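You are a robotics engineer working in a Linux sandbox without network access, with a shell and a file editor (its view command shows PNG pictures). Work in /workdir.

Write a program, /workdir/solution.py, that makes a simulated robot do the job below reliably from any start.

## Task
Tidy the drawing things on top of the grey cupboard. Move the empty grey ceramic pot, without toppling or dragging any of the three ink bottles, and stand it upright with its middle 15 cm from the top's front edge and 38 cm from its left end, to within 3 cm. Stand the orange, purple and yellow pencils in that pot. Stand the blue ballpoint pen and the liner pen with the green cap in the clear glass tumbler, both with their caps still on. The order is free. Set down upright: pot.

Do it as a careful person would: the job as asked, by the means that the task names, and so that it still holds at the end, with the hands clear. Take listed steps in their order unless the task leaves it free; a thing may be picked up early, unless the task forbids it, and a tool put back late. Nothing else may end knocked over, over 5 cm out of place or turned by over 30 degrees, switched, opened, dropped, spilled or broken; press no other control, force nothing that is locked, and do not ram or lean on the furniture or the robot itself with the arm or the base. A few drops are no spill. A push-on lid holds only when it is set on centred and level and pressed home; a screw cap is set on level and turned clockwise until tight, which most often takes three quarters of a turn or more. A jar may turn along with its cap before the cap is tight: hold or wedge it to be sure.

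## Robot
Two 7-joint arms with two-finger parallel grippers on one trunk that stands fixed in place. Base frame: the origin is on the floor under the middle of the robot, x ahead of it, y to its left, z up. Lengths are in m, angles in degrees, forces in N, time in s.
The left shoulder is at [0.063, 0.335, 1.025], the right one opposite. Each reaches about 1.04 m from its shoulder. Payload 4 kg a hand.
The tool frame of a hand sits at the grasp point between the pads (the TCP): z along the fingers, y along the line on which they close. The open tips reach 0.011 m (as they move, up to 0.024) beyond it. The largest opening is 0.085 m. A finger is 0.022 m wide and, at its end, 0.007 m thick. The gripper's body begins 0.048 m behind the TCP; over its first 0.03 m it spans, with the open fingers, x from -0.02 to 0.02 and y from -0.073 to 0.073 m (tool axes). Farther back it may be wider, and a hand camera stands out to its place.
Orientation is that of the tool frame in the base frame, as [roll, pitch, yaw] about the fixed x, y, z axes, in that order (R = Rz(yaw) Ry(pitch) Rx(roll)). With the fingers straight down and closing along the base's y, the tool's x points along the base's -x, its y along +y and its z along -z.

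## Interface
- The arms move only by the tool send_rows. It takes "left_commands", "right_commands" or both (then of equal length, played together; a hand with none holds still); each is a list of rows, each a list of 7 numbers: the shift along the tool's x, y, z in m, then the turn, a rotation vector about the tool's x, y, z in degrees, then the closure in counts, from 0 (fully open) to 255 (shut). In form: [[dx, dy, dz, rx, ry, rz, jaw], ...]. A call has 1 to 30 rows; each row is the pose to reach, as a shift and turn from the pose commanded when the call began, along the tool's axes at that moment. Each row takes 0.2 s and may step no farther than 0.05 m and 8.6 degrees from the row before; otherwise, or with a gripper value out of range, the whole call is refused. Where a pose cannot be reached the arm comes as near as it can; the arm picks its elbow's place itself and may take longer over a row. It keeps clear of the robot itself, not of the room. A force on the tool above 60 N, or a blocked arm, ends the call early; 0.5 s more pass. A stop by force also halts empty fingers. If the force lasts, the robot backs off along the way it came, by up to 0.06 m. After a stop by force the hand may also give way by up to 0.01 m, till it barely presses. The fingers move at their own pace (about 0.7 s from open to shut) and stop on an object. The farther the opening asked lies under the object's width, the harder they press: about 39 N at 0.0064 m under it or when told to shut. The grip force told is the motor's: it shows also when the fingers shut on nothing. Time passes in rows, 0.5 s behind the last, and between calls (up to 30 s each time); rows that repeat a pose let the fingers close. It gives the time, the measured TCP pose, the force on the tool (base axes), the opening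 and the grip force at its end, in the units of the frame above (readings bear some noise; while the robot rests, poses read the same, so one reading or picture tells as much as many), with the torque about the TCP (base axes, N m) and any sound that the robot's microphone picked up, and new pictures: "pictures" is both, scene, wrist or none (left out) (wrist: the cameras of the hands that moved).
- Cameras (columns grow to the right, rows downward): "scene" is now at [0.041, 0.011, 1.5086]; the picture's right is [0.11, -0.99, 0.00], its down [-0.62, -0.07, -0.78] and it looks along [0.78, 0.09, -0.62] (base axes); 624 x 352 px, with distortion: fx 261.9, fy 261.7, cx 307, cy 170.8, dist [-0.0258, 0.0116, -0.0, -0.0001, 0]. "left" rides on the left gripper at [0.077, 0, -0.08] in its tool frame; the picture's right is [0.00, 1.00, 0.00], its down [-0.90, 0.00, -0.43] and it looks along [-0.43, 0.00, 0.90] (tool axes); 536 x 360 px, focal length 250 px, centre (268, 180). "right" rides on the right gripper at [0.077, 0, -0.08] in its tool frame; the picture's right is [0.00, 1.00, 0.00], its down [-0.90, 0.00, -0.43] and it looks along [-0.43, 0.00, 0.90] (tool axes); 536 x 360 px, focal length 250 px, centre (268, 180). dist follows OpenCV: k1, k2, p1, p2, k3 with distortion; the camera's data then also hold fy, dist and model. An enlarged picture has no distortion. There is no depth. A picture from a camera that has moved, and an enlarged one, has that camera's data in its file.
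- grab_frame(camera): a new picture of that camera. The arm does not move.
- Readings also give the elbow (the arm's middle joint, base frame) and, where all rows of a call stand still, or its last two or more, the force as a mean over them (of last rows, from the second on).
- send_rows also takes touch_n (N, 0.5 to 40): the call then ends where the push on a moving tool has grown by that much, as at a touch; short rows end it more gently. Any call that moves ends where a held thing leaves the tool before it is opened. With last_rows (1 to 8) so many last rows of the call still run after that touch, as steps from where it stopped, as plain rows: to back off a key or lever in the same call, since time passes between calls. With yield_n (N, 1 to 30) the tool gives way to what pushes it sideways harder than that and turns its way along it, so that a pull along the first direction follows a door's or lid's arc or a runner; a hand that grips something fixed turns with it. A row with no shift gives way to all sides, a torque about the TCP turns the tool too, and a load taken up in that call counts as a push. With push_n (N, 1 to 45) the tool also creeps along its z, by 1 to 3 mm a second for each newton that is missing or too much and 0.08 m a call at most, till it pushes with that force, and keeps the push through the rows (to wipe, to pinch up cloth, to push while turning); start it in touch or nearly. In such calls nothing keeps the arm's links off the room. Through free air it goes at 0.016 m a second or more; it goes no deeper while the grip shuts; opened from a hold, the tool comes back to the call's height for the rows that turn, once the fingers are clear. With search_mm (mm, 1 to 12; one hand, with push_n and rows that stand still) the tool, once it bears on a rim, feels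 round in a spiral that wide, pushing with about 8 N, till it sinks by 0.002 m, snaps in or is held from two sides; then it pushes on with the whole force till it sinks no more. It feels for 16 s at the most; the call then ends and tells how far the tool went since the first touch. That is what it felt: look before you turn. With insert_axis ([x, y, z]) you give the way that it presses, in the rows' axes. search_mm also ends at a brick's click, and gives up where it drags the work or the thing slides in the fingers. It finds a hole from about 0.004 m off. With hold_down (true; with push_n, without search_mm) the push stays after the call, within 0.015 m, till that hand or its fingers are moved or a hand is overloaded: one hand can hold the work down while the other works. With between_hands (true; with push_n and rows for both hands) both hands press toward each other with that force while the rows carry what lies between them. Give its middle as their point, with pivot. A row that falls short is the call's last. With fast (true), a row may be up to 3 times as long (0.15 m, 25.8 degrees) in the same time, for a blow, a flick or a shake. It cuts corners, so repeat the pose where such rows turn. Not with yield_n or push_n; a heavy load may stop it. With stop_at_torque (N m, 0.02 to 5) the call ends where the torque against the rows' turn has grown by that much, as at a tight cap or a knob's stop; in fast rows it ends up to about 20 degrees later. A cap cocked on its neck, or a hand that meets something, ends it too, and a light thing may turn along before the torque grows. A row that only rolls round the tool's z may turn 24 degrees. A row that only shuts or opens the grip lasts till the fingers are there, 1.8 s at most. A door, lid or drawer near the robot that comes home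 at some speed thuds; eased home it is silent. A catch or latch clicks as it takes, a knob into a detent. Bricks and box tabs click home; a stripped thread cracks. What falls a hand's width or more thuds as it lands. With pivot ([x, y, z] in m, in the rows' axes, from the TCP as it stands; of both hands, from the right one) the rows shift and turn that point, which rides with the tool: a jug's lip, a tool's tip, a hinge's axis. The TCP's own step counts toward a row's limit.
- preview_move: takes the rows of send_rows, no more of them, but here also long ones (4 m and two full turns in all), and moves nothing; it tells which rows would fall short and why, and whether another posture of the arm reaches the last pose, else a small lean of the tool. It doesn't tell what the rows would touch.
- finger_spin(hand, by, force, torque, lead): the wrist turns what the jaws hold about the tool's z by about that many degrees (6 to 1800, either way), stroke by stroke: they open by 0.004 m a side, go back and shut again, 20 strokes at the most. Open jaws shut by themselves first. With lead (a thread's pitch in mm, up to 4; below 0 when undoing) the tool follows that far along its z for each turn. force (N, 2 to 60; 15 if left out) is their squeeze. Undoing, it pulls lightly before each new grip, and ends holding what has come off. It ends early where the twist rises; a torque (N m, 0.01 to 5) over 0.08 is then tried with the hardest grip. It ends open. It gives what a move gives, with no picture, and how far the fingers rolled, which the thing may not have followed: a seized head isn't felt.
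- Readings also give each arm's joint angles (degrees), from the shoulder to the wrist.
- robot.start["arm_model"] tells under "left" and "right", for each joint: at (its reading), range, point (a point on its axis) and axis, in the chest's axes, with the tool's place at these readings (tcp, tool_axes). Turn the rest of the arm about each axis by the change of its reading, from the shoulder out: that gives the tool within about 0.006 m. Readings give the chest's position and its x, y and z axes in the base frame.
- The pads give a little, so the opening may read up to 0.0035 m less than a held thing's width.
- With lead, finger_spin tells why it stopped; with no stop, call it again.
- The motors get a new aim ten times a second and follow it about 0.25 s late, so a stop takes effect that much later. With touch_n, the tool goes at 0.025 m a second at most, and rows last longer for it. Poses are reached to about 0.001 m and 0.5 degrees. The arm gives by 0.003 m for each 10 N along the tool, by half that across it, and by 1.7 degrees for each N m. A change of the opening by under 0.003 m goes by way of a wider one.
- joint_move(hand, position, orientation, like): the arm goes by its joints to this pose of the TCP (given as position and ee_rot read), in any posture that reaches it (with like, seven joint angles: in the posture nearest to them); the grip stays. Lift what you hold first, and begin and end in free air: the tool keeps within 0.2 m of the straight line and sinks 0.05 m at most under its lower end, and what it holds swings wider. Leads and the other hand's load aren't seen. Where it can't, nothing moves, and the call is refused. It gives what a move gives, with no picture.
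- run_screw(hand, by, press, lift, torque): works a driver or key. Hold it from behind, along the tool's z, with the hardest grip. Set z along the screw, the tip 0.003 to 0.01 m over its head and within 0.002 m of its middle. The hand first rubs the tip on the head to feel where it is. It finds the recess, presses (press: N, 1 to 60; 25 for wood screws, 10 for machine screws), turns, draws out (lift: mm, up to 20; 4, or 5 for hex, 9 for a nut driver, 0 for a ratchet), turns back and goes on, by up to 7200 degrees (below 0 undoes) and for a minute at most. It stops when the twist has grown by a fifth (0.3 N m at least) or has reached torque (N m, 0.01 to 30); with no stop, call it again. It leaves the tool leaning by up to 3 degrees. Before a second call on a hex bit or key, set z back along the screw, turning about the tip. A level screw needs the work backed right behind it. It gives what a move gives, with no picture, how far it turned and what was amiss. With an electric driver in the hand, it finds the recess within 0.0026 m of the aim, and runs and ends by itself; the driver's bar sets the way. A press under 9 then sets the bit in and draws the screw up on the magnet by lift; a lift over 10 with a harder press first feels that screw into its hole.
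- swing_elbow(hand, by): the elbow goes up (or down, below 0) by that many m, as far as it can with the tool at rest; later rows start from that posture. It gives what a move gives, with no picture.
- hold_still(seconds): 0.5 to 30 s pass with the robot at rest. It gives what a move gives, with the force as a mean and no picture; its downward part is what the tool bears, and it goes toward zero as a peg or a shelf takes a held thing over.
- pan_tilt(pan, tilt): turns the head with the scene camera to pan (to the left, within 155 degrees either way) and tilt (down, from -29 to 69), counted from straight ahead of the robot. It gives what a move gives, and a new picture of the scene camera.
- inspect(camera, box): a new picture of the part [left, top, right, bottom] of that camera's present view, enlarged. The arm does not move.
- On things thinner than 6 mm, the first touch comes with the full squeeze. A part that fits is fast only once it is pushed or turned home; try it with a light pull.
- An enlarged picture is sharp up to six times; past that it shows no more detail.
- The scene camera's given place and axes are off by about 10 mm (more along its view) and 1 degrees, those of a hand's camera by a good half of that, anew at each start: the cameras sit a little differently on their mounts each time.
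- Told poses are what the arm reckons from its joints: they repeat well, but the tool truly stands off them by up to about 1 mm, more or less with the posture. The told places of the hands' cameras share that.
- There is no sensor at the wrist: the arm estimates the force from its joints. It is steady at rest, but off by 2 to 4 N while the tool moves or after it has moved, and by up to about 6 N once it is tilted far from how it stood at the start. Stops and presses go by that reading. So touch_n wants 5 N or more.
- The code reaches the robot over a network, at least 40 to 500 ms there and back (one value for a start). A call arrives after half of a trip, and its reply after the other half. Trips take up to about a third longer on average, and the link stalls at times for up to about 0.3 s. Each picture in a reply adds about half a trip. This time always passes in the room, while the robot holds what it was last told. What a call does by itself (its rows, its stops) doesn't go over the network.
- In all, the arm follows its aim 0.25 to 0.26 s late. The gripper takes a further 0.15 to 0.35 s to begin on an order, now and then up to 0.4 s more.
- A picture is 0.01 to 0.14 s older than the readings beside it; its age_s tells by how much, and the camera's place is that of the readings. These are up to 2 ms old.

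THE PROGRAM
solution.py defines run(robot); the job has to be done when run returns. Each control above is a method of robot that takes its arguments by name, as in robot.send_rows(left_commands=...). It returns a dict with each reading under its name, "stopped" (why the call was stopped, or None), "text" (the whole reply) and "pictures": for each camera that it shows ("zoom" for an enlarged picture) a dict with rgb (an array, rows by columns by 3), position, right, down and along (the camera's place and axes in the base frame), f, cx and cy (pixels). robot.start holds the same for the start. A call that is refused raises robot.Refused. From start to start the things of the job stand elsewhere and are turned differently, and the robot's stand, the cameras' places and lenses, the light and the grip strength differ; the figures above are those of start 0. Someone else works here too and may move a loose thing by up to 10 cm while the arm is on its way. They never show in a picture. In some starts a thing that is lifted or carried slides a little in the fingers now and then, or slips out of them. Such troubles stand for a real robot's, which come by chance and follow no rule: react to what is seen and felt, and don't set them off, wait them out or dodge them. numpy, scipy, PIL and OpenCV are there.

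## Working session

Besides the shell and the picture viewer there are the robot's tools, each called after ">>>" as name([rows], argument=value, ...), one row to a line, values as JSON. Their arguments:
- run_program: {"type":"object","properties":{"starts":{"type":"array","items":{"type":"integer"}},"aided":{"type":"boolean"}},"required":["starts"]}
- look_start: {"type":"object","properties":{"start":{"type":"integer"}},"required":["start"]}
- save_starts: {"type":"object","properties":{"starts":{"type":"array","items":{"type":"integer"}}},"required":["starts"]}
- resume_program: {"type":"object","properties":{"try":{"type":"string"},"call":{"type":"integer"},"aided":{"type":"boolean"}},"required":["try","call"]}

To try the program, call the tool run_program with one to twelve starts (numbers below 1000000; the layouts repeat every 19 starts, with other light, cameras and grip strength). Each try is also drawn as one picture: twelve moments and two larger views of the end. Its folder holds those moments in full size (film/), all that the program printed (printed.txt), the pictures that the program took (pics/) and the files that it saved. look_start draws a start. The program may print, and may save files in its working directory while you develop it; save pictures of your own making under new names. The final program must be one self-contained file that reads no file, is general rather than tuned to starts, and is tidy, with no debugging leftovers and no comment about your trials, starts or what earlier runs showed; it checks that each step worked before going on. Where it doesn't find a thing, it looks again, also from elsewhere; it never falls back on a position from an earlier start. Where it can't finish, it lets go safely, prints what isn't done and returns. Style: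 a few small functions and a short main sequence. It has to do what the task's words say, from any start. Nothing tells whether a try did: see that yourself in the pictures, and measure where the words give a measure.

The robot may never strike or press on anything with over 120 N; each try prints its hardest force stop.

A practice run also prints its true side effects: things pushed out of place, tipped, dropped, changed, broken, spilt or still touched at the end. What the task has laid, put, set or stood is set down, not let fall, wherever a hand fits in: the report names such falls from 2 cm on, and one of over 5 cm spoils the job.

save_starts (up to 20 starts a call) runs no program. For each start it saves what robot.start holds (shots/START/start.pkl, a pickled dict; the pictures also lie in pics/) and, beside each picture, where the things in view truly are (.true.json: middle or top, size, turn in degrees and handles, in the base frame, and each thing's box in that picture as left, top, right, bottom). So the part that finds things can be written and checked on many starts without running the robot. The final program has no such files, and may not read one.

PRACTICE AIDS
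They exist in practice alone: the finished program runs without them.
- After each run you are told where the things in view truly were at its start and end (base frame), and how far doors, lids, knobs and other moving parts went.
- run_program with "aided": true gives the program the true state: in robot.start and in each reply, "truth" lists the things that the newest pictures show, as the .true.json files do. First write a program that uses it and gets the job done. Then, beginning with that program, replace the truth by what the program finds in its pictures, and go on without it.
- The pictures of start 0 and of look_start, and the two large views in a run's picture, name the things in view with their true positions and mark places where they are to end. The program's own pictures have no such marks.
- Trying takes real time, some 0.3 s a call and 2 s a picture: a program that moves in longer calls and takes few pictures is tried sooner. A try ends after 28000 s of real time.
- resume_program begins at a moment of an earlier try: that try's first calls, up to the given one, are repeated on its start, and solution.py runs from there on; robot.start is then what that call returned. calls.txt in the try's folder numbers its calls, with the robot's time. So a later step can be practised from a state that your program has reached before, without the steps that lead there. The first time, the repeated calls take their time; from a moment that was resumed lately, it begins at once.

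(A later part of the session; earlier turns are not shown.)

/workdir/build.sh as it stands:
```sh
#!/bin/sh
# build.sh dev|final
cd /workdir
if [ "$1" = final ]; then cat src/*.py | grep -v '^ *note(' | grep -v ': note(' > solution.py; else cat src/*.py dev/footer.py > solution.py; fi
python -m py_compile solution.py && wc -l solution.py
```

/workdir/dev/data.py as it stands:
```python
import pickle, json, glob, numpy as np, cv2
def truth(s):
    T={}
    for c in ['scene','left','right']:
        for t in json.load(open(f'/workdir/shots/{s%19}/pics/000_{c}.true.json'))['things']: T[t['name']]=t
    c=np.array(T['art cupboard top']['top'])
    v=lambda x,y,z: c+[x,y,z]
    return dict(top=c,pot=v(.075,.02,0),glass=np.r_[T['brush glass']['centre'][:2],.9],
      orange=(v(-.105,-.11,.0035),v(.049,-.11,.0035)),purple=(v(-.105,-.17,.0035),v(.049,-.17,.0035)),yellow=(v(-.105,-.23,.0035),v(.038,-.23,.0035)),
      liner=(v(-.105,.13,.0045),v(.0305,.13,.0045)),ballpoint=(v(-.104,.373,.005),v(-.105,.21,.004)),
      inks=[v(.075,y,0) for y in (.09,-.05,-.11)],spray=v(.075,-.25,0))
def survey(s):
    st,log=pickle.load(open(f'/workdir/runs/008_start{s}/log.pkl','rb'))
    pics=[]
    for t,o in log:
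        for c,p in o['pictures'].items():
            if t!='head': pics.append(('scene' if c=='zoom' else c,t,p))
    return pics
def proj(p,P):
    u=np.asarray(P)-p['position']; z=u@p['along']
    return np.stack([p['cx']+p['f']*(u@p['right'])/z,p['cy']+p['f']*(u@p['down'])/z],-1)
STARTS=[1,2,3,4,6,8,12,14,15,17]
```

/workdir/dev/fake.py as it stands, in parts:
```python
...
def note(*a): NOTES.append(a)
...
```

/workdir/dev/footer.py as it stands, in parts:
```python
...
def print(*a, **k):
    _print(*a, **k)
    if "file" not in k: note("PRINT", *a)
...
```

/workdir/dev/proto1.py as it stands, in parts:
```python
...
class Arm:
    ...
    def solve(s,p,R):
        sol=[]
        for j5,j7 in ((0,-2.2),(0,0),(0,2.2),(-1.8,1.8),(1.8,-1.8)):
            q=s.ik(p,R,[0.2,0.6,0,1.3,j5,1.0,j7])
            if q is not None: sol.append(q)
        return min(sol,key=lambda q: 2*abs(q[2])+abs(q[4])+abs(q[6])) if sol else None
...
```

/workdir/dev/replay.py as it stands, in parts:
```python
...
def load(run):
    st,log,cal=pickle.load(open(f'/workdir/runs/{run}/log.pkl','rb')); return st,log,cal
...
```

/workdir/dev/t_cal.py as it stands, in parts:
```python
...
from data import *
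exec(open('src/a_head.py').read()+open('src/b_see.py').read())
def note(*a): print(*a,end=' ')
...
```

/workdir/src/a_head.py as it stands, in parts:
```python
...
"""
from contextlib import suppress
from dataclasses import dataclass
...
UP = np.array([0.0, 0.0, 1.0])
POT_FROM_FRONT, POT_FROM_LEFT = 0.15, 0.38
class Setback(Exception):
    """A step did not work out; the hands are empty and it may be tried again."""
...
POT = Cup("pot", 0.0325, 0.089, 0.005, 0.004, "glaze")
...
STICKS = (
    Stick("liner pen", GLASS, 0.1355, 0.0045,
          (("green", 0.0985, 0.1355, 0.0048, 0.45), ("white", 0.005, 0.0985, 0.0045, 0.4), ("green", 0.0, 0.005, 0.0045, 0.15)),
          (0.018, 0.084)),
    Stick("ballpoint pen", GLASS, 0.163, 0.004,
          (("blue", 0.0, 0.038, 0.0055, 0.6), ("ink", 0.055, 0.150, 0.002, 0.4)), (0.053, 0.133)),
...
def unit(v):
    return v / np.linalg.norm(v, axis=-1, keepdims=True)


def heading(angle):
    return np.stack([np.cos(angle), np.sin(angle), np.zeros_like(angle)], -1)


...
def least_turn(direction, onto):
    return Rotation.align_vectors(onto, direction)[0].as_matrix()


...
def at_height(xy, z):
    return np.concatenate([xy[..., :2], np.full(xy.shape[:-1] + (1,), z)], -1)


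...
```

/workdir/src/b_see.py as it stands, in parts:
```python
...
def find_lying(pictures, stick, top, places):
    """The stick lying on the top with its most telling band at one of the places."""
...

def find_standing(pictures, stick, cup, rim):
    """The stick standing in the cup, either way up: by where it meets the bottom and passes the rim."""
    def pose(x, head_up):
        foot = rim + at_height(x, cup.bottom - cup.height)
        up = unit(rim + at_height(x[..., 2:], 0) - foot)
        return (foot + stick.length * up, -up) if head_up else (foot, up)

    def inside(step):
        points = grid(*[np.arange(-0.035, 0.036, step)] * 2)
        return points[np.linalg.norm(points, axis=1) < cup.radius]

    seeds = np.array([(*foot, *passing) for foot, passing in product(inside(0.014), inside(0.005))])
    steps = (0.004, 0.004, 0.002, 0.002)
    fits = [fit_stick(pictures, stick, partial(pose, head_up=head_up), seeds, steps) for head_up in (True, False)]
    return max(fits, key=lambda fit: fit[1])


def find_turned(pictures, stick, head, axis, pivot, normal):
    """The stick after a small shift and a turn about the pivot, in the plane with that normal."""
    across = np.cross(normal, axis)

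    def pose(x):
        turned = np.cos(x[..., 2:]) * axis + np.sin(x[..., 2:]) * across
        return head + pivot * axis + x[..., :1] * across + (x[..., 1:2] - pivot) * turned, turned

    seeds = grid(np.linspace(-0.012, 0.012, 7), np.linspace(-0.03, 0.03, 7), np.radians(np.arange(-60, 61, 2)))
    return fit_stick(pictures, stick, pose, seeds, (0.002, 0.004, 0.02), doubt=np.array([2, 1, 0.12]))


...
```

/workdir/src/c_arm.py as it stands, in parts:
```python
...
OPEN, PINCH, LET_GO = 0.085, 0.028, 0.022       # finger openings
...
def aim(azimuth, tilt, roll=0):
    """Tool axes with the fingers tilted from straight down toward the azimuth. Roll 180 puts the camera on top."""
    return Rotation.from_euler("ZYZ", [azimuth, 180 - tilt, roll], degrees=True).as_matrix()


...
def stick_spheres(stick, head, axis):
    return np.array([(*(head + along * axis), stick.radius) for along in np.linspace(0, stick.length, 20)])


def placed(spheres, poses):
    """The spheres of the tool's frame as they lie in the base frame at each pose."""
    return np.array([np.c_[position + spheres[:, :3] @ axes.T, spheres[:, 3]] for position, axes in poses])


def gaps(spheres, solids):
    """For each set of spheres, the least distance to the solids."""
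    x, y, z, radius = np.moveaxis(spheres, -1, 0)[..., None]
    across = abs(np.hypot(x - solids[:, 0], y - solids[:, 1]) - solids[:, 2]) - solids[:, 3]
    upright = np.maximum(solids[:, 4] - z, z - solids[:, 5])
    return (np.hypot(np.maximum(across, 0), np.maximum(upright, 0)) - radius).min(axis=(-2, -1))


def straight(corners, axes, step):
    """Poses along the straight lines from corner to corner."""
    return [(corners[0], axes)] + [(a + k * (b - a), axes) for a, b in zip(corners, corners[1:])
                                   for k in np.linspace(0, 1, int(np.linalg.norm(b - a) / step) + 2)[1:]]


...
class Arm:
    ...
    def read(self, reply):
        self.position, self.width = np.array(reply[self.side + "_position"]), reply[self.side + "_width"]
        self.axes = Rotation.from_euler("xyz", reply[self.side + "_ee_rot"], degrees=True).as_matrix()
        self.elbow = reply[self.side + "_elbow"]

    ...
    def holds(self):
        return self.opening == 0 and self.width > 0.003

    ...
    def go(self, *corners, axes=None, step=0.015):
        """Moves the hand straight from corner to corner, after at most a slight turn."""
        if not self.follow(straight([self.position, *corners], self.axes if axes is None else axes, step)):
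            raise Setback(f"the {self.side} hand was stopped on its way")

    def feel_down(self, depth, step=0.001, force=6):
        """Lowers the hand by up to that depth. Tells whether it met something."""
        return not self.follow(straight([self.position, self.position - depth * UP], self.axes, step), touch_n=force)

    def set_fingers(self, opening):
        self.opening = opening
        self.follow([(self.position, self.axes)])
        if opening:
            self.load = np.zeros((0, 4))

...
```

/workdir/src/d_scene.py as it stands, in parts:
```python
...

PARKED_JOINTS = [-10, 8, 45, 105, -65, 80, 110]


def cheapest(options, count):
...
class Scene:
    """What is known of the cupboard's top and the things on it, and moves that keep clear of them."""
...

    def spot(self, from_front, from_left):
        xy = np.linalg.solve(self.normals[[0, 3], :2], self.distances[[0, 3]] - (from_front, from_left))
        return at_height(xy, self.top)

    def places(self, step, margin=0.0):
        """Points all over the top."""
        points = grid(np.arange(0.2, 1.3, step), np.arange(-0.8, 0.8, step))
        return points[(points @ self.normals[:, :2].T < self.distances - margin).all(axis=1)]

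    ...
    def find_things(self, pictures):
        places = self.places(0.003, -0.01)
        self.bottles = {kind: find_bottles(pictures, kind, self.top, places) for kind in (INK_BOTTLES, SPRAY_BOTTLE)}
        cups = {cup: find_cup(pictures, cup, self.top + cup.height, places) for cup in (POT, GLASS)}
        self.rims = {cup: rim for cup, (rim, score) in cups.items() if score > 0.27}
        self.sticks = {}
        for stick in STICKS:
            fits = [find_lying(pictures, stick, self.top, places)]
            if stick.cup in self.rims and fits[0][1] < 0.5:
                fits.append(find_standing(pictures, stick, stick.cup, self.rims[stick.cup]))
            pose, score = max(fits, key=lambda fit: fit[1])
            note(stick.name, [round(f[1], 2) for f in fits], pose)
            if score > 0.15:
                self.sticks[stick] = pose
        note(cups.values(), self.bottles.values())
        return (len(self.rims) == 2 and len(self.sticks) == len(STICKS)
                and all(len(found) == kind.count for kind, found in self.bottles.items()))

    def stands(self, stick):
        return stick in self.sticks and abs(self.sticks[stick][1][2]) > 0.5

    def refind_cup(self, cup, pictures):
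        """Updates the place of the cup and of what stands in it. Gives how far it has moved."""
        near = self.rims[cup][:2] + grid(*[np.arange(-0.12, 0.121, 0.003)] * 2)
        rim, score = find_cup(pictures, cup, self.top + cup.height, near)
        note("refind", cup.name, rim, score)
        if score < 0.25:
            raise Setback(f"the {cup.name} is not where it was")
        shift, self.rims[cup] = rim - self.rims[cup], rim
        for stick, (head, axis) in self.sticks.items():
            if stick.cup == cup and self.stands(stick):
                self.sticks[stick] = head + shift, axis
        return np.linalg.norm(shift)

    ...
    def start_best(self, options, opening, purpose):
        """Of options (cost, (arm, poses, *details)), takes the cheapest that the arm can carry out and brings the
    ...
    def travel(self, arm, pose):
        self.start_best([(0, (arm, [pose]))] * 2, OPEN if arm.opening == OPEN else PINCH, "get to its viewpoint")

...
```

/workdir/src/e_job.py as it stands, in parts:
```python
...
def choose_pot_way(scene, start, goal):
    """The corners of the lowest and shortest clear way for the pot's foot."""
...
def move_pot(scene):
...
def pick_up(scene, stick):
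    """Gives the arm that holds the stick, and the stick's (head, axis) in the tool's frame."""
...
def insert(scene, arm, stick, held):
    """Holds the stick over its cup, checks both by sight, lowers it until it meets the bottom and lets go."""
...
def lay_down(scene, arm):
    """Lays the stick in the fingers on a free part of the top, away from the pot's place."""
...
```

```bash
cd /workdir && cat src/e_job.py dev/footer.py dev/replay.py; ls dev runs; nproc
```

```text
# ---------------------------------------------------------------- moving the pot

POT_GRIP = 0.077 * UP       # the fingers take the pot just under its rim, above the ink bottles


def choose_pot_way(scene, start, goal):
    """The corners of the lowest and shortest clear way for the pot's foot."""
    rings = np.array([(*(0.032 * heading(angle) + z * UP), 0.003) for angle in np.arange(24) * np.pi / 12 for z in (0.003, 0.04, 0.08)])
    solids = scene.solids(without=("top", POT, *filter(scene.stands, STICKS)))
    for lift in (0.017 * UP, 0.08 * UP, 0.115 * UP):
        ways = []
        for detour in at_height(grid(*[np.arange(-0.15, 0.151, 0.03)] * 2), 0):
            way = [start, start + lift, (start + goal) / 2 + detour + lift, goal + lift]
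            room = gaps(placed(rings, straight(way[1:], np.eye(3), 0.01)), solids)
            if room.min() > min(room[0] - 0.002, 0.005):
                ways.append((np.linalg.norm(detour) - 20 * min(room.min(), 0.008), way))
        if ways:
            return cheapest(ways, 1)[0][1]
    raise Setback("there is no clear way for the pot")


def reach_for_pot(scene, way):
    """Brings a hand before the pot, from a side that leaves it room all the way. Gives the arm and its axes."""
    options, solids = [], scene.solids(without=(POT,))
    for arm, azimuth, tilt in product(scene.arms, range(-75, 76, 15), (45, 60, 75)):
        axes = aim(azimuth, tilt, 180)
        corners = [way[0] - 0.08 * axes[:, 2], *way, at_height(way[-1], scene.top), way[-1] - 0.08 * axes[:, 2]]
        poses = straight([corner + POT_GRIP for corner in corners], axes, 0.02)
        room = gaps(placed(hand_spheres(OPEN), poses), solids).min()
        if room > 0:
            cost = abs(azimuth + 30 * arm.outward) / 30 + abs(tilt - 60) / 15 + (arm.side == "right") - 400 * min(room, 0.012)
            options.append((cost, (arm, poses, axes)))
    return scene.start_best(options, OPEN, "take hold of the pot")


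def move_pot(scene):
    goal = scene.spot(POT_FROM_FRONT, POT_FROM_LEFT)
    way = choose_pot_way(scene, at_height(scene.rims[POT], scene.top), goal)
    arm, axes = reach_for_pot(scene, way)
    for standoff in (0.04, 0):
        if scene.refind_cup(POT, [scene.hand_view(arm)]) > 0.012:
            raise Setback("the pot has been moved")
        start = at_height(scene.rims[POT], scene.top)
        arm.go(start + POT_GRIP - standoff * axes[:, 2], step=0.01)
    arm.set_fingers(0)
    try:
        if abs(arm.width - 2 * POT.radius - POT.wall) > 0.008:
            raise Setback("the fingers did not close on the pot")
        arm.go(arm.position + way[1] - way[0], step=0.005)
        arm.go(*[corner + POT_GRIP for corner in way[2:]], step=0.012)
    finally:
        if arm.holds():
            arm.feel_down(arm.position[2] - POT_GRIP[2] - scene.top + 0.012)
        arm.set_fingers(OPEN)
        scene.rims[POT] = at_height(arm.position, scene.top + POT.height)
        arm.go(arm.position - 0.08 * axes[:, 2] + 0.01 * UP)


# ---------------------------------------------------------------- moving a pen or pencil

OVER_CUP = 0.11 * UP        # how far over its place on the bottom a stick is held to be looked at


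def pinch_pose(head, axis, grip, head_up, tilt):
    """The hand's pose for pinching a lying stick, with the camera toward the end that is to go up."""
    axes = aim(np.degrees(bearing(axis if head_up else -axis)), tilt)
    return head + grip * axis - FINGERTIP * axes[:, 2], axes


def reach_for_stick(scene, stick):
    """Brings a hand over the lying stick. Gives the arm and how it is to pinch."""
    options, solids = [], scene.solids(without=("top", stick))
    for arm, head_up, tilt in product(scene.arms, (True, False), (5, 12, 20, 30, -5, -12)):
        grip = stick.grips[0 if head_up else 1]
        position, axes = pinch_pose(*scene.sticks[stick], grip, head_up, tilt)
        poses = straight([position + 0.09 * UP, position], axes, 0.015)
        room = gaps(placed(hand_spheres(PINCH), poses), solids).min()
        if room > 0.001:
            far_arm = (arm.side == "left") != (stick.cup == GLASS)
            cost = abs(tilt - 6) / 15 + (not head_up) + 2 * far_arm - 300 * min(room, 0.015)
            options.append((cost, (arm, poses, grip, head_up, tilt)))
    return scene.start_best(options, PINCH, f"take hold of the {stick.name}")


def pick_up(scene, stick):
    """Gives the arm that holds the stick, and the stick's (head, axis) in the tool's frame."""
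    arm, grip, head_up, tilt = reach_for_stick(scene, stick)
    note("pinch", arm.side, grip, head_up, tilt)
    head, axis = scene.sticks[stick]
    for height in (0.03, 0.007):
        (seen_head, seen_axis), score = find_turned([scene.hand_view(arm)], stick, head, axis, grip, UP)
        note("close", score, seen_head - head, seen_axis)
        if score < 0.25 or np.linalg.norm(seen_head - head) > 0.015 or seen_axis @ axis < 0.992:
            raise Setback(f"the {stick.name} has been moved")
        head, axis = seen_head, seen_axis
        position, axes = pinch_pose(head, axis, grip, head_up, tilt)
        arm.go(position + height * UP, axes=axes, step=0.01)
    if not arm.feel_down(0.018):
        raise Setback(f"the fingertips did not find the top beside the {stick.name}")
    arm.set_fingers(0)
    if not arm.holds() or arm.width > 2 * stick.radius + 0.005:
        arm.set_fingers(PINCH)
        raise Setback(f"the fingers did not close on the {stick.name}")
    head = at_height(head, arm.position[2] + FINGERTIP * axes[2, 2] - 0.001)
    held = (head - arm.position) @ arm.axes * (1, 0, 1), unit(axis @ arm.axes * (1, 0, 1))
    arm.load = stick_spheres(stick, *held)
    del scene.sticks[stick]
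    return arm, held


def refind_held(scene, arm, stick, held, pictures):
    """How the stick lies in the fingers now: it may have slid or swivelled between the pads."""
    head, axis = arm.position + arm.axes @ held[0], arm.axes @ held[1]
    grip = (FINGERTIP * UP - held[0]) @ held[1]
    (head, axis), score = find_turned(pictures, stick, head, axis, grip, arm.axes[:, 1])
    note("held", score, (head - arm.position) @ arm.axes - held[0], axis @ arm.axes - held[1])
    if score > 0.2:
        held = (head - arm.position) @ arm.axes, axis @ arm.axes
        arm.load = stick_spheres(stick, *held)
    return held


def insertions(scene, arm, cup):
    """Ways to lower the held stick to the cup's bottom, leaning toward the rim and clear of the others."""
    foot, tip = sorted(arm.load[[0, -1], :3], key=lambda end: end[0])
    bottom = scene.rims[cup] - (cup.height - cup.bottom) * UP
    in_view = np.degrees(bearing(bottom)) - 52 * arm.outward
    options, hand, solids, others = [], hand_spheres(LET_GO), scene.solids(), scene.solids(without=("top", cup))
    for azimuth, side in product(in_view + np.arange(-30, 61, 15) * arm.outward, range(-150, 181, 30)):
        lean, level = heading(np.radians(azimuth + side)), aim(azimuth, 90, 180)
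        axes = least_turn(level @ (tip - foot), UP + 0.2 * lean) @ level
        position = bottom + (cup.radius - 0.027) * lean - axes @ foot
        poses = straight([position + OVER_CUP, position, position - 0.05 * axes[:, 2]], axes, 0.015)
        room, beside = gaps(placed(hand, poses), solids).min(), gaps(placed(arm.load, poses[:-4]), others).min()
        if room > 0:
            cost = abs(azimuth - in_view) / 30 + abs(side) / 120 + angle_between(axes, arm.axes)
            options.append((cost - 400 * min(room, 0.015) - 400 * min(beside, 0.004), (arm, poses)))
    return options


def insert(scene, arm, stick, held):
    """Holds the stick over its cup, checks both by sight, lowers it until it meets the bottom and lets go."""
    cup = stick.cup
    scene.start_best(insertions(scene, arm, cup), 0, f"get to the {cup.name}")
    for _ in range(5):
        around, seen_from = scene.rims[cup][:2] + grid((-0.13, 0.13), (-0.14, 0.14)), (arm.position, arm.axes)
        pictures = [scene.head_view(around, 0.27), *(scene.hand_view(other) for other in scene.arms if other is not arm)]
        scene.refind_cup(cup, pictures)
        held = refind_held(scene, arm, stick, held, pictures)
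        scene.start_best(insertions(scene, arm, cup), 0, f"get to the {cup.name}")
        if not arm.is_at(*seen_from, slack=4):
            continue
        above = arm.position
        if not arm.feel_down(OVER_CUP[2] - 0.012, step=0.005, force=8):
            arm.feel_down(0.027, step=0.0015)
        note("lowered", arm.position - above + OVER_CUP)
        if not arm.holds():
            raise Setback(f"the {stick.name} slipped out of the fingers")
        if above[2] - arm.position[2] > OVER_CUP[2] - 0.03:
            arm.set_fingers(LET_GO)
            scene.sticks[stick] = arm.position + arm.axes @ held[0], arm.axes @ held[1]
            return arm.go(arm.position - 0.05 * arm.axes[:, 2], step=0.01)
        arm.go(above)
    raise Setback(f"the {stick.name} would not go into the {cup.name}")


def lay_down(scene, arm):
    """Lays the stick in the fingers on a free part of the top, away from the pot's place."""
    foot, tip = sorted(arm.load[[0, -1], :3], key=lambda end: end[0])
    pot_place = (*scene.spot(POT_FROM_FRONT, POT_FROM_LEFT)[:2], 0, 0.04, 0, scene.top + POT.height)
    options, spheres, solids = [], arm.spheres(), np.r_[scene.solids(without=("top",)), [pot_place]]
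    for azimuth, place in product(range(-90, 91, 45), at_height(scene.places(0.03, 0.1), scene.top + 0.004)):
        upright = aim(azimuth, 0)
        axes = least_turn(upright @ (foot - tip), heading(np.radians(azimuth))) @ upright
        position = place - axes @ (foot + tip) / 2
        room = gaps(placed(spheres, [(position, axes)]), solids).min()
        if room > 0.003:
            cost = np.linalg.norm(position - arm.position) + abs(azimuth) / 900 - 10 * min(room, 0.03)
            options.append((cost, (arm, straight([position + 0.03 * UP, position], axes, 0.03))))
    scene.start_best(options, 0, "lay down what it holds")
    arm.feel_down(0.045, step=0.0015)
    arm.set_fingers(PINCH)
    arm.go(arm.position + 0.05 * UP)


def stand_stick(scene, stick):
    arm, held = pick_up(scene, stick)
    try:
        arm.go(arm.position + 0.04 * UP + 0.008 * unit(at_height(arm.axes[:, 0], 0)), step=0.01)
        insert(scene, arm, stick, held)
    finally:
        if arm.holds():
            lay_down(scene, arm)
        arm.load = np.zeros((0, 4))


# ---------------------------------------------------------------- the job

def undone(scene):
    """The things that are not seen in their places, in the order in which they are best done."""
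    goal = scene.spot(POT_FROM_FRONT, POT_FROM_LEFT)
    pot_placed = POT in scene.rims and np.linalg.norm(scene.rims[POT][:2] - goal[:2]) < 0.015
    return [POT] * (not pot_placed) + [stick for stick in STICKS if not scene.stands(stick)]


def put_in_place(scene, thing):
    if thing == POT and POT in scene.rims:
        move_pot(scene)
    elif thing in scene.sticks and thing.cup in scene.rims:
        stand_stick(scene, thing)
    else:
        raise Setback(f"the {thing.name} or its holder is not to be seen")


def run(robot):
    scene = Scene(robot)
    scene.calibrate()
    scene.survey()
    tries = dict.fromkeys((POT, *STICKS), 0)
    while things := [thing for thing in undone(scene) if tries[thing] < 5]:
        tries[things[0]] += 1
        try:
            put_in_place(scene, things[0])
        except (Setback, robot.Refused) as trouble:
            print("Trying again:", trouble)
        scene.survey()
    print("Not done:", ", ".join(thing.name for thing in undone(scene))) if undone(scene) else print("All done.")


# DEV
import pickle as _pickle, traceback as _tb, sys as _sys
np.set_printoptions(precision=3, suppress=True, linewidth=200)
_LOG, _NOTES = [], open("notes.txt", "w")
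def note(*a):
    print(f"[{len(_LOG)}]", *[round(x, 3) if isinstance(x, float) else x for x in a], file=_NOTES, flush=True)
class _Spy:
    def __init__(s, r): s.r = r; s.start = r.start; s.Refused = r.Refused
    def __getattr__(s, name):
        def call(**kw):
            f = _sys._getframe(1); stack = []
            while f and f.f_code.co_name != "run": stack.append(f.f_code.co_name); f = f.f_back
            o = getattr(s.r, name)(**kw)
            _LOG.append((name, kw, stack[::-1], o))
            if name in ("joint_move", "swing_elbow"): note("  ", name, o["time"], o[kw["hand"] + "_joint angles"], o["stopped"])
            if name == "send_rows":
                side = "left" if "left_commands" in kw else "right"
                extra = [l for l in o["text"].split("\n") if not l.startswith(("left_", "right_", "time", "chest", "head", "left joints", "right joints"))]
                note("  ", "/".join(stack[::-1][-4:-1]), side, len(kw[side + "_commands"]), "t", o["time"], *[o[side + k] for k in ("_position", "_wrist_force", "_width", "_joint angles", "_elbow")], extra or "")
            return o
        return call
_run, _Scene = run, Scene
_SC = []
class Scene(_Scene):
    def __init__(s, r): super().__init__(r); _SC.append(s)
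_print = print
def print(*a, **k):
    _print(*a, **k)
    if "file" not in k: note("PRINT", *a)
def run(robot):
    try: _run(_Spy(robot))
    finally:
        s = _SC[0]
        _pickle.dump((robot.start, _LOG, dict(top=s.top, mounts=s.mounts, normals=s.normals, distances=s.distances)), open("log.pkl", "wb"))
import pickle,sys,time,glob
sys.path.insert(0,'/workdir/dev')
from types import SimpleNamespace as NS
from PIL import Image
from data import truth
exec(''.join(open(f).read() for f in sorted(glob.glob('/workdir/src/*.py'))))
np.set_printoptions(precision=3,suppress=True,linewidth=200)
def note(*a): pass
def load(run):
    st,log,cal=pickle.load(open(f'/workdir/runs/{run}/log.pkl','rb')); return st,log,cal
def pic(entry,cal):
    (c,d),=entry[3]['pictures'].items(); return Picture(d,'scene' if c=='zoom' else c,cal['mounts'])
def arm_at(st,log,i,side):
    a=Arm(NS(start=st),side)
    for e in log[:i+1]:
        if side+'_position' in e[3]: a.read(e[3])
    return a
def crop(p,centre,half,out=400,marks=()):
    u,v=p.project(centre); m=half*p.data['f']/np.linalg.norm(centre-p.pose()[0]); k=out/(2*m)
    M=np.array([[k,0,out/2-k*(u-.5)],[0,k,out/2-k*(v-.5)]]); im=cv2.warpAffine(p.data['rgb'],M,(out,out),flags=cv2.INTER_CUBIC)
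    for pts,col in marks:
        for a in (p.project(np.array(pts))-(u,v))*k+out/2: cv2.circle(im,tuple(np.clip(a,-999,999).round().astype(int).tolist()),2,col,-1)
    return im
def sheet(tiles,cols):
    tiles=tiles+[tiles[0]*0]*(-len(tiles)%cols)
    Image.fromarray(np.vstack([np.hstack(tiles[i:i+cols]) for i in range(0,len(tiles),cols)])).save('/workdir/dev/m.png')
dev:
b_see_old.py
c_arm_old.py
cal_1.pkl
cal_12.pkl
cal_14.pkl
cal_15.pkl
cal_17.pkl
cal_2.pkl
cal_3.pkl
cal_4.pkl
cal_6.pkl
cal_8.pkl
data.py
fake.py
footer.py
kin.py
m.png
m_a.png
m_b.png
mont.py
new_bottles.py
o1.txt
o2.txt
proto1.py
replay.py
s0.png
s1.png
s2.png
s3.png
s4.png
s5.png
s6.png
t_bias.py
t_cal.py
t_find.py
t_held.py
t_ik.py
t_ink.py
t_ink2.py
t_ink3.py
t_park.py
t_stress.py

runs:
002_start1
003_start0
004_start0
005_start0
005_start4
006_start0
007_start0
008_start1
008_start12
008_start14
008_start15
008_start17
008_start2
008_start3
008_start4
008_start6
008_start8
009_start0
010_start1
010_start2
010_start3
010_start5
2
```

```bash
cd /workdir && cat dev/fake.py dev/t_stress.py && grep -E 'pen|pencil|dict_values' runs/010_start3/notes.txt | grep -v refind | cut -c1-170 | tail -26
```

```text
import pickle,sys,time
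sys.path.insert(0,'/workdir/dev')
from types import SimpleNamespace as NS
from data import truth
import glob
exec(''.join(open(f).read() for f in sorted(glob.glob('/workdir/src/*.py'))))
NOTES=[]
def note(*a): NOTES.append(a)
_old={}; exec(open('/workdir/src/a_head.py').read()+open('/workdir/dev/c_arm_old.py').read(),_old)
START=pickle.load(open('/workdir/runs/009_start0/log.pkl','rb'))[0]
class Refused(Exception): pass
class Fake:
    Refused=Refused
    def __init__(s):
        s.start=START; s.k={a:_old['Arm'](NS(start=START),a) for a in('left','right')}
        s.q={a:k.joints.copy() for a,k in s.k.items()}; s.w={a:0.085 for a in s.k}; s.trace=[]; s.previews=0; s.swings=0; s.resets=[]
    def sim(s,side,rows):
        k=s.k[side]; q=s.q[side].copy(); p0,R0,_=k.forward(q); Q=[]; short=0
        for r in np.array(rows):
            p=p0+R0@r[:3]; R=R0@turn(np.radians(r[3:6]))
            for it in range(12):
                h,t,J=k.forward(q); e=np.r_[p-h,0.3*turn_vector(R@t.T)]
                if np.linalg.norm(e)<2e-4: break
                e=e*min(1,0.02/np.linalg.norm(e))
                d=J.T@np.linalg.solve(J@J.T+1e-4*np.eye(6),e)
                lock=((q+d>k.limits[:,1])|(q+d<k.limits[:,0]))
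                if lock.any():
                    J=J*~lock; d=J.T@np.linalg.solve(J@J.T+1e-4*np.eye(6),e)
                q=np.clip(q+d,*k.limits.T)
            h,t,J=k.forward(q); short=max(short,np.linalg.norm(np.r_[p-h,0.3*turn_vector(R@t.T)])); Q.append(q)
        return Q,short
    def reply(s):
        o={'stopped':None,'text':''}
        for a,k in s.k.items():
            p,R,_=k.forward(s.q[a]); o[a+'_position']=p; o[a+'_ee_rot']=Rotation.from_matrix(R).as_euler('xyz',degrees=True); o[a+'_width']=s.w[a]; o[a+'_elbow']=s.elbow(a,s.q[a])
        return o
    def elbow(s,side,q):
        k=s.k[side]; R=np.eye(3); sh=np.zeros(3)
        for point,sp,an in list(zip(k.points,k.spindles,q-k.zero))[:4]:
            P=R@point+sh; R=R@turn(sp*an); sh=P-R@point
        return P
    def preview_move(s,**kw):
        (key,rows),=kw.items(); s.previews+=1
        return {'text':'every row is in reach' if s.sim(key.split('_')[0],rows)[1]<0.002 else 'short'}
    def send_rows(s,touch_n=None,**kw):
        (key,rows),=kw.items(); side=key.split('_')[0]
        Q,short=s.sim(side,rows); s.q[side]=Q[-1]; s.trace+=[(side,q) for q in Q]; s.w[side]=max(0.007,0.085*(1-rows[-1][6]/255))
        return s.reply()
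    def swing_elbow(s,hand,by):
        k=s.k[hand]; q=s.q[hand].copy(); p,R,_=k.forward(q); z0=s.elbow(hand,q)[2]; s.swings+=1
        for it in range(200):
            h,t,J=k.forward(q); n=np.linalg.svd(J)[2][-1]*0.03; z=s.elbow(hand,q)[2]
            if s.elbow(hand,q+n)[2]<z: n=-n
            q2=q+n; h,t,J=k.forward(q2); q2=q2+J.T@np.linalg.solve(J@J.T+1e-6*np.eye(6),np.r_[p-h,0.3*turn_vector(R@t.T)])
            if z>z0+by or s.elbow(hand,q2)[2]<z+1e-5 or (q2<k.limits[:,0]).any() or (q2>k.limits[:,1]).any(): break
            q=q2
        s.q[hand]=q; return s.reply()
    def joint_move(s,hand,position,orientation,like):
        k=s.k[hand]; q=np.radians(like); R=Rotation.from_euler('xyz',orientation,degrees=True).as_matrix()
        for it in range(50):
            h,t,J=k.forward(q); e=np.r_[position-h,0.3*turn_vector(R@t.T)]; q=q+0.5*J.T@np.linalg.solve(J@J.T+1e-4*np.eye(6),e)
        s.resets.append(np.degrees(abs(q-s.q[hand]).max())); s.q[hand]=q; return s.reply()
key={'liner pen':'liner','ballpoint pen':'ballpoint'}
def make(layout,robot=None):
    T=truth(layout); sc=Scene.__new__(Scene); sc.robot=robot or Fake(); sc.arms=Arm(sc.robot,'left'),Arm(sc.robot,'right')
    sc.top=0.9; sc.normals=heading(np.radians([180,-90,0,90])); sc.distances=sc.normals@T['top']+(.23,.38,.23,.38)
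    sc.bottles={INK_BOTTLES:[i[:2] for i in T['inks']],SPRAY_BOTTLE:[T['spray'][:2]+(-.008,-.02)]}
    sc.rims={POT:T['pot']+0.09*UP,GLASS:T['glass']+0.092*UP}
    sc.sticks={k:(lambda a,b:(a,unit(at_height(b-a,0))))(*T[key.get(k.name,k.name.split()[0])]) for k in STICKS}
    return sc
def do_pot(sc):
    goal=sc.spot(.15,.38); way=choose_pot_way(sc,at_height(sc.rims[POT],sc.top),goal); arm,axes=reach_for_pot(sc,way)
    arm.go(*[c+POT_GRIP for c in way],goal+POT_GRIP); sc.rims[POT]=goal+0.09*UP; arm.go(arm.position-0.08*axes[:,2]); 
    return arm,(round(way[1][2]-sc.top,3),round(np.degrees(bearing(axes[:,2]))))
def do_stick(sc,k):
    arm,grip,up,tilt=reach_for_stick(sc,k); head,axis=sc.sticks.pop(k); p,axes=pinch_pose(head,axis,grip,up,tilt); arm.go(p); arm.set_fingers(0)
    held=(head-arm.position)@arm.axes,axis@arm.axes; arm.load=stick_spheres(k,*held); arm.go(p+0.04*UP)
    sc.start_best(insertions(sc,arm,k.cup),0,'insert'); arm.go(arm.position-OVER_CUP)
    sc.sticks[k]=arm.position+arm.axes@held[0],arm.axes@held[1]; arm.set_fingers(LET_GO); arm.go(arm.position-0.05*arm.axes[:,2])
    return arm,(arm.side[0],int(up),tilt,round(np.degrees(bearing(arm.axes[:,2]))))
exec(open('/workdir/dev/fake.py').read())
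np.set_printoptions(precision=2,suppress=True,linewidth=200)
PARKED_JOINTS=eval(sys.argv[1]); rng=np.random.default_rng(int(sys.argv[3]) if len(sys.argv)>3 else 1)
def disturb(sc,job):
    for _ in range(100):
        d=heading(rng.uniform(0,6.28))*rng.uniform(0.04,0.1)
        if job==POT:
            rim=sc.rims[POT]+d; sp=np.array([[(*(at_height(rim,0.9+z)),0.035) for z in (0.004,0.04)]])
        else:
            h,a=sc.sticks[job]; m=h+a*job.length/2+d; a=heading(bearing(a)+rng.uniform(-1,1)*0.5); pose=(m-a*job.length/2,a); sp=stick_spheres(job,*pose)[None]
        if gaps(sp,sc.solids(without=('top',job)))[0]>0.005 and (sp[0,:,:3]@sc.normals.T<sc.distances-0.005).all():
            if job==POT: sc.rims[POT]=rim
            else: sc.sticks[job]=pose
            return d[:2]
fails=0; zs=[]; ys=[]; prev=[]; ts=[]; n=0
for trial in range(int(sys.argv[2])):
    layout=trial%19; sc=make(layout); r=sc.robot
    for a in sc.arms: a.take_posture(np.array([0.5,0.42*a.outward,1.2]),aim(-35*a.outward,65,180),PARKED_JOINTS)
    for job in (POT,*STICKS):
        d=disturb(sc,job); r.trace=[]; r.previews=r.swings=0; t0=time.time(); n+=1
        before=sc.sticks.get(job)
        try: arm,info=do_pot(sc) if job==POT else do_stick(sc,job)
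        except Setback as e:
            fails+=1; print(layout,job.name,d,e,None if before is None else (before[0]-sc.spot(.15,.38),round(np.degrees(bearing(before[1])))),'prev',r.previews)
            sc.sticks.pop(job,None)
            if job==POT: sc.rims[POT]=sc.spot(.15,.38)+0.09*UP
            for a in sc.arms: a.set_fingers(PINCH)
        for a in sc.arms: sc.park(a)
        if r.trace:
            E=np.array([r.elbow(s,q) for s,q in r.trace]); zs.append(E[:,2].min()); ys.append(abs(E[:,1]).max())
        prev.append(r.previews); ts.append(time.time()-t0)
print(PARKED_JOINTS,'fails',fails,'/',n,'elbow z',np.percentile(zs,[0,5,25,50]),'y',max(ys).round(2),'prev',np.percentile(prev,[50,90,100]),'t',np.percentile(ts,[50,90,100]),'reset',np.percentile(r.resets,[50,100]))
[216] yellow pencil [0.82] (array([ 0.604, -0.231,  0.907]), array([1.   , 0.004, 0.   ]))
[216] dict_values([(array([ 0.632, -0.01 ,  0.994]), 0.6181082725524902), (array([0.891, 0.074, 0.996]), 0.6450839042663574)]) dict_values([[array([0.779, 0.09 ]), array(
[248] liner pen [0.16] (array([1.031, 0.072, 0.908]), array([-1.   , -0.015,  0.   ]))
[248] ballpoint pen [0.12] (array([ 0.79 , -0.063,  0.908]), array([0.095, 0.996, 0.   ]))
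[248] orange pencil [0.22, 0.39] (array([0.661, 0.025, 1.058]), array([-0.167, -0.231, -0.958]))
[248] purple pencil [0.16, 0.32] (array([0.603, 0.023, 1.051]), array([ 0.151, -0.384, -0.911]))
[248] yellow pencil [0.64] (array([ 0.603, -0.23 ,  0.907]), array([1., 0., 0.]))
[248] dict_values([(array([ 0.632, -0.01 ,  0.994]), 0.4395114481449127), (array([0.891, 0.073, 0.996]), 0.25499361753463745)]) dict_values([[array([0.779, 0.09 ]), array
[276] liner pen [0.39, 0.72] (array([0.936, 0.059, 1.028]), array([-0.523,  0.103, -0.846]))
[276] ballpoint pen [0.22, 0.57] (array([0.861, 0.133, 1.046]), array([ 0.335, -0.476, -0.813]))
[276] orange pencil [0.23, 0.62] (array([0.663, 0.026, 1.059]), array([-0.177, -0.195, -0.965]))
[276] purple pencil [0.18, 0.4] (array([0.607, 0.025, 1.054]), array([ 0.011, -0.372, -0.928]))
[276] yellow pencil [0.8] (array([ 0.604, -0.231,  0.907]), array([1., 0., 0.]))
[276] dict_values([(array([ 0.632, -0.01 ,  0.994]), 0.5765157341957092), (array([0.89 , 0.074, 0.996]), 0.620548665523529)]) dict_values([[array([0.779, 0.09 ]), array([
[309] liner pen [0.16] (array([1.032, 0.072, 0.908]), array([-1.   , -0.015,  0.   ]))
[309] ballpoint pen [0.1] (array([ 0.824, -0.075,  0.908]), array([-0.97 ,  0.243,  0.   ]))
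[309] orange pencil [0.16, 0.39] (array([0.662, 0.025, 1.057]), array([-0.191, -0.251, -0.949]))
[309] purple pencil [0.15, 0.32] (array([0.603, 0.024, 1.051]), array([ 0.148, -0.389, -0.909]))
[309] yellow pencil [0.16, 0.33] (array([ 0.646, -0.05 ,  1.048]), array([-0.102,  0.249, -0.963]))
[309] dict_values([(array([ 0.631, -0.009,  0.994]), 0.3483480215072632), (array([0.881, 0.071, 0.996]), 0.2548191547393799)]) dict_values([[array([0.779, 0.09 ]), array(
[337] liner pen [0.39, 0.7] (array([0.935, 0.059, 1.029]), array([-0.52 ,  0.101, -0.848]))
[337] ballpoint pen [0.18, 0.57] (array([0.865, 0.139, 1.042]), array([ 0.3  , -0.54 , -0.787]))
[337] orange pencil [0.2, 0.62] (array([0.664, 0.025, 1.06 ]), array([-0.181, -0.169, -0.969]))
[337] purple pencil [0.17, 0.4] (array([0.609, 0.025, 1.048]), array([-0.059, -0.446, -0.893]))
[337] yellow pencil [0.15, 0.56] (array([ 0.634, -0.005,  0.911]), array([ 0.065, -0.342,  0.938]))
[337] dict_values([(array([ 0.632, -0.009,  0.994]), 0.4689374566078186), (array([0.891, 0.073, 0.996]), 0.6300632953643799)]) dict_values([[array([0.779, 0.09 ]), array(
```

```bash
cd /workdir && cp -r src dev/src_v1 && python - <<'EOF'
import re
def sub(path, old, new):
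    s=open(path).read(); assert s.count(old)==1,(path,old,s.count(old)); open(path,'w').write(s.replace(old,new))
d='src/d_scene.py'; e='src/e_job.py'; b='src/b_see.py'
sub(b,'''def find_turned(''','''def find_stick(pictures, stick, top, places, rim):
    """The (head, axis) of the stick, lying on the top or standing in its cup; None if it is not seen."""
    lying, lying_match = find_lying(pictures, stick, top, places)
    note(stick.name, "lying", lying_match, lying)
    if lying_match < 0.5 and rim is not None:
        standing, match = find_standing(pictures, stick, rim)
        note(stick.name, "standing", match, standing)
        if match > max(0.25, 0.6 * lying_match):
            return standing
    return lying if lying_match > 0.4 else None


def find_turned(''')
sub(b,'''def find_standing(pictures, stick, cup, rim):
    """The stick standing in the cup, either way up: by where it meets the bottom and passes the rim."""
''','''def find_standing(pictures, stick, rim):
    """The stick standing in its cup, either way up: by where it meets the bottom and passes the rim."""
    cup = stick.cup

''')
s=open(d).read()
i=s.index('        self.rims = {cup: rim for'); j=s.index('        note(cups.values()')
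s=s[:i]+'''        self.rims = {cup: rim for cup, (rim, score) in cups.items() if score > LEAST_CUP_MATCH}
        poses = {stick: find_stick(pictures, stick, self.top, places, self.rims.get(stick.cup)) for stick in STICKS}
        self.sticks = {stick: pose for stick, pose in poses.items() if pose}
'''+s[j:]
s=s.replace('if score < 0.25:\n            raise Setback(f"the {cup.name} is not','if score < LEAST_CUP_MATCH:\n            raise Setback(f"the {cup.name} is not')
s=s.replace('PARKED_JOINTS = [-10, 8, 45, 105, -65, 80, 110]\n','PARKED_JOINTS = [-10, 8, 45, 105, -65, 80, 110]\nLEAST_CUP_MATCH = 0.22\n')
s=s.replace('''OPEN if arm.opening == OPEN else PINCH, "get''','''arm.opening or PINCH, "get''')
open(d,'w').write(s)

sub(e,'''    options, solids = [], scene.solids(without=("top", stick))
    for arm, head_up, tilt in product(scene.arms, (True, False), (5, 12, 20, 30, -5, -12)):
        grip = stick.grips[0 if head_up else 1]
''','''    options, solids = [], scene.solids(without=("top", stick))
    grips = [(stick.grips[0], True, 0), (stick.grips[1], False, 1)]
    to_lay_aside = product(np.linspace(0.015, stick.length - 0.015, 7), (True, False), [8])
    for arm, (grip, head_up, cost), tilt in product(scene.arms, [*grips, *to_lay_aside], (5, 12, 20, 30, -5, -12)):
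''')
sub(e,'''            cost = abs(tilt - 6) / 15 + (not head_up) + 2 * far_arm - 300 * min(room, 0.015)
''','''            cost += abs(tilt - 6) / 15 + 2 * far_arm - 300 * min(room, 0.015)
''')
s=open(e).read()
i=s.index('def lay_down(')
s=s[:i]+'''def lay_down(scene, arm):
    """Lays the stick in the fingers on a free part of the top, or failing that on what is beneath it."""
    foot, tip = sorted(arm.load[[0, -1], :3], key=lambda end: end[0])
    options, spheres, solids = [], arm.spheres(), np.r_[scene.solids(without=("top",)), scene.room_for_pot()]
    for azimuth, place in product(range(-90, 91, 45), at_height(scene.places(0.03, 0.1), scene.top + 0.004)):
        upright = aim(azimuth, 0)
        axes = least_turn(upright @ (foot - tip), heading(np.radians(azimuth))) @ upright
        position = place - axes @ (foot + tip) / 2
        room = gaps(placed(spheres, [(position, axes)]), solids).min()
        if room > 0.003:
            cost = np.linalg.norm(position - arm.position) + abs(azimuth) / 900 - 10 * min(room, 0.03)
            options.append((cost, (arm, straight([position + 0.03 * UP, position], axes, 0.03))))
    with suppress(Setback):
        scene.start_best(options, 0, "lay down what it holds")
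    if arm.holds():
        arm.feel_down(arm.position[2] - scene.top, step=0.0015)
    arm.set_fingers(PINCH)
    arm.go(arm.position + 0.05 * UP)


@contextmanager
def in_hand(scene, stick):
    """Picks the stick up, and lays it down again if it is still held afterwards."""
    arm, held = pick_up(scene, stick)
    try:
        arm.go(arm.position + 0.04 * UP + 0.008 * unit(at_height(arm.axes[:, 0], 0)), step=0.01)
        yield arm, held
    finally:
        if arm.holds():
            lay_down(scene, arm)
        arm.load = np.zeros((0, 4))


# ---------------------------------------------------------------- the job

def undone(scene):
    """The things that are not seen in their places, in the order in which they are best done."""
    pot_placed = POT in scene.rims and np.linalg.norm(scene.rims[POT][:2] - scene.pot_goal()[:2]) < 0.02
    return [POT] * (not pot_placed) + [stick for stick in STICKS if not scene.stands(stick)]


def put_in_place(scene, thing):
    in_the_way = [stick for stick, pose in scene.sticks.items()
                  if not scene.stands(stick) and gaps(stick_spheres(stick, *pose), scene.room_for_pot()) == 0]
    if thing == POT and in_the_way:
        with in_hand(scene, in_the_way[0]):
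            print(f"Laying the {in_the_way[0].name} aside to make room for the pot.")
    elif thing == POT and POT in scene.rims:
        move_pot(scene)
    elif thing in scene.sticks and thing.cup in scene.rims:
        with in_hand(scene, thing) as (arm, held):
            insert(scene, arm, thing, held)
    else:
        raise Setback(f"the {thing.name} or its holder is not to be seen")


def attempt(scene, step, *arguments):
    """Tells whether the step worked, and says why if it did not."""
    try:
        step(scene, *arguments)
        return True
    except (Setback, scene.robot.Refused) as trouble:
        print("Setback:", trouble)
        return False


def run(robot):
    scene, tries = Scene(robot), dict.fromkeys((POT, *STICKS), 0)
    if any(attempt(scene, Scene.calibrate) for _ in range(3)):
        attempt(scene, Scene.survey)
        while things := [thing for thing in undone(scene) if tries[thing] < 6]:
            tries[things[0]] += 1
            attempt(scene, put_in_place, things[0])
            attempt(scene, Scene.survey)
    print("Not done:", ", ".join(thing.name for thing in undone(scene)) or "nothing")
'''
s=s.replace('''    goal = scene.spot(POT_FROM_FRONT, POT_FROM_LEFT)
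    way = choose_pot_way(scene, at_height(scene.rims[POT], scene.top), goal)
''','''    way = choose_pot_way(scene, at_height(scene.rims[POT], scene.top), scene.pot_goal())
''')
open(e,'w').write(s)
sub(d,'''    def spot(self, from_front, from_left):
        xy = np.linalg.solve(self.normals[[0, 3], :2], self.distances[[0, 3]] - (from_front, from_left))
        return at_height(xy, self.top)
''','''    def pot_goal(self):
        xy = np.linalg.solve(self.normals[[0, 3], :2], self.distances[[0, 3]] - (POT_FROM_FRONT, POT_FROM_LEFT))
        return at_height(xy, self.top)

    def room_for_pot(self):
        return np.array([(*self.pot_goal()[:2], 0, POT.radius + 0.008, 0, self.top + POT.height)])
''')
sub('src/a_head.py','from contextlib import suppress','from contextlib import contextmanager, suppress')
sub(e,'scene.room_for_pot()) == 0]','scene.room_for_pot()) < 0]')
EOF
sed -i 's/sc.spot(.15,.38)/sc.pot_goal()/g' dev/fake.py dev/t_stress.py && ./build.sh dev && timeout 550 python dev/t_stress.py '[-10,8,45,105,-65,80,110]' 19
```

```text
953 solution.py
2 orange pencil [0.02 0.08] no hand can insert (array([-0.  , -0.06,  0.  ]), 17) prev 53
8 orange pencil [ 0.02 -0.09] no hand can insert (array([-0.  , -0.22,  0.  ]), 10) prev 1
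10 orange pencil [-0.03 -0.04] no hand can take hold of the orange pencil (array([-0.05, -0.15,  0.  ]), -3) prev 0
11 liner pen [ 0.04 -0.09] no hand can insert (array([0.02, 0.06, 0.  ]), -17) prev 9
[-10, 8, 45, 105, -65, 80, 110] fails 4 / 114 elbow z [1.01 1.19 1.26 1.29] y 0.74 prev [ 3.  4. 54.] t [1.09 1.78 5.1 ] reset [24.1  70.17]
```

```bash
cd /workdir && python - <<'EOF'
def sub(path, old, new):
    s=open(path).read(); assert s.count(old)==1,(path,old,s.count(old)); open(path,'w').write(s.replace(old,new))
e='src/e_job.py'
sub(e,'''def put_in_place(''','''def next_thing(scene, tries):
    """Of the things still to be done, the one least tried. The pencils wait for the pot."""
    things = undone(scene)
    ready = [thing for thing in things if thing == POT or thing.cup not in things]
    return min((thing for thing in ready if tries[thing] < MOST_TRIES), key=tries.get, default=None)


def put_in_place(''')
sub(e,'''        while things := [thing for thing in undone(scene) if tries[thing] < 6]:
            tries[things[0]] += 1
            attempt(scene, put_in_place, things[0])
''','''        while thing := next_thing(scene, tries):
            tries[thing] += 1
            attempt(scene, put_in_place, thing)
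''')
sub(e,'''the job

def undone''','''the job

MOST_TRIES = 6


def undone''')
EOF
./build.sh dev
```

```text
963 solution.py
```

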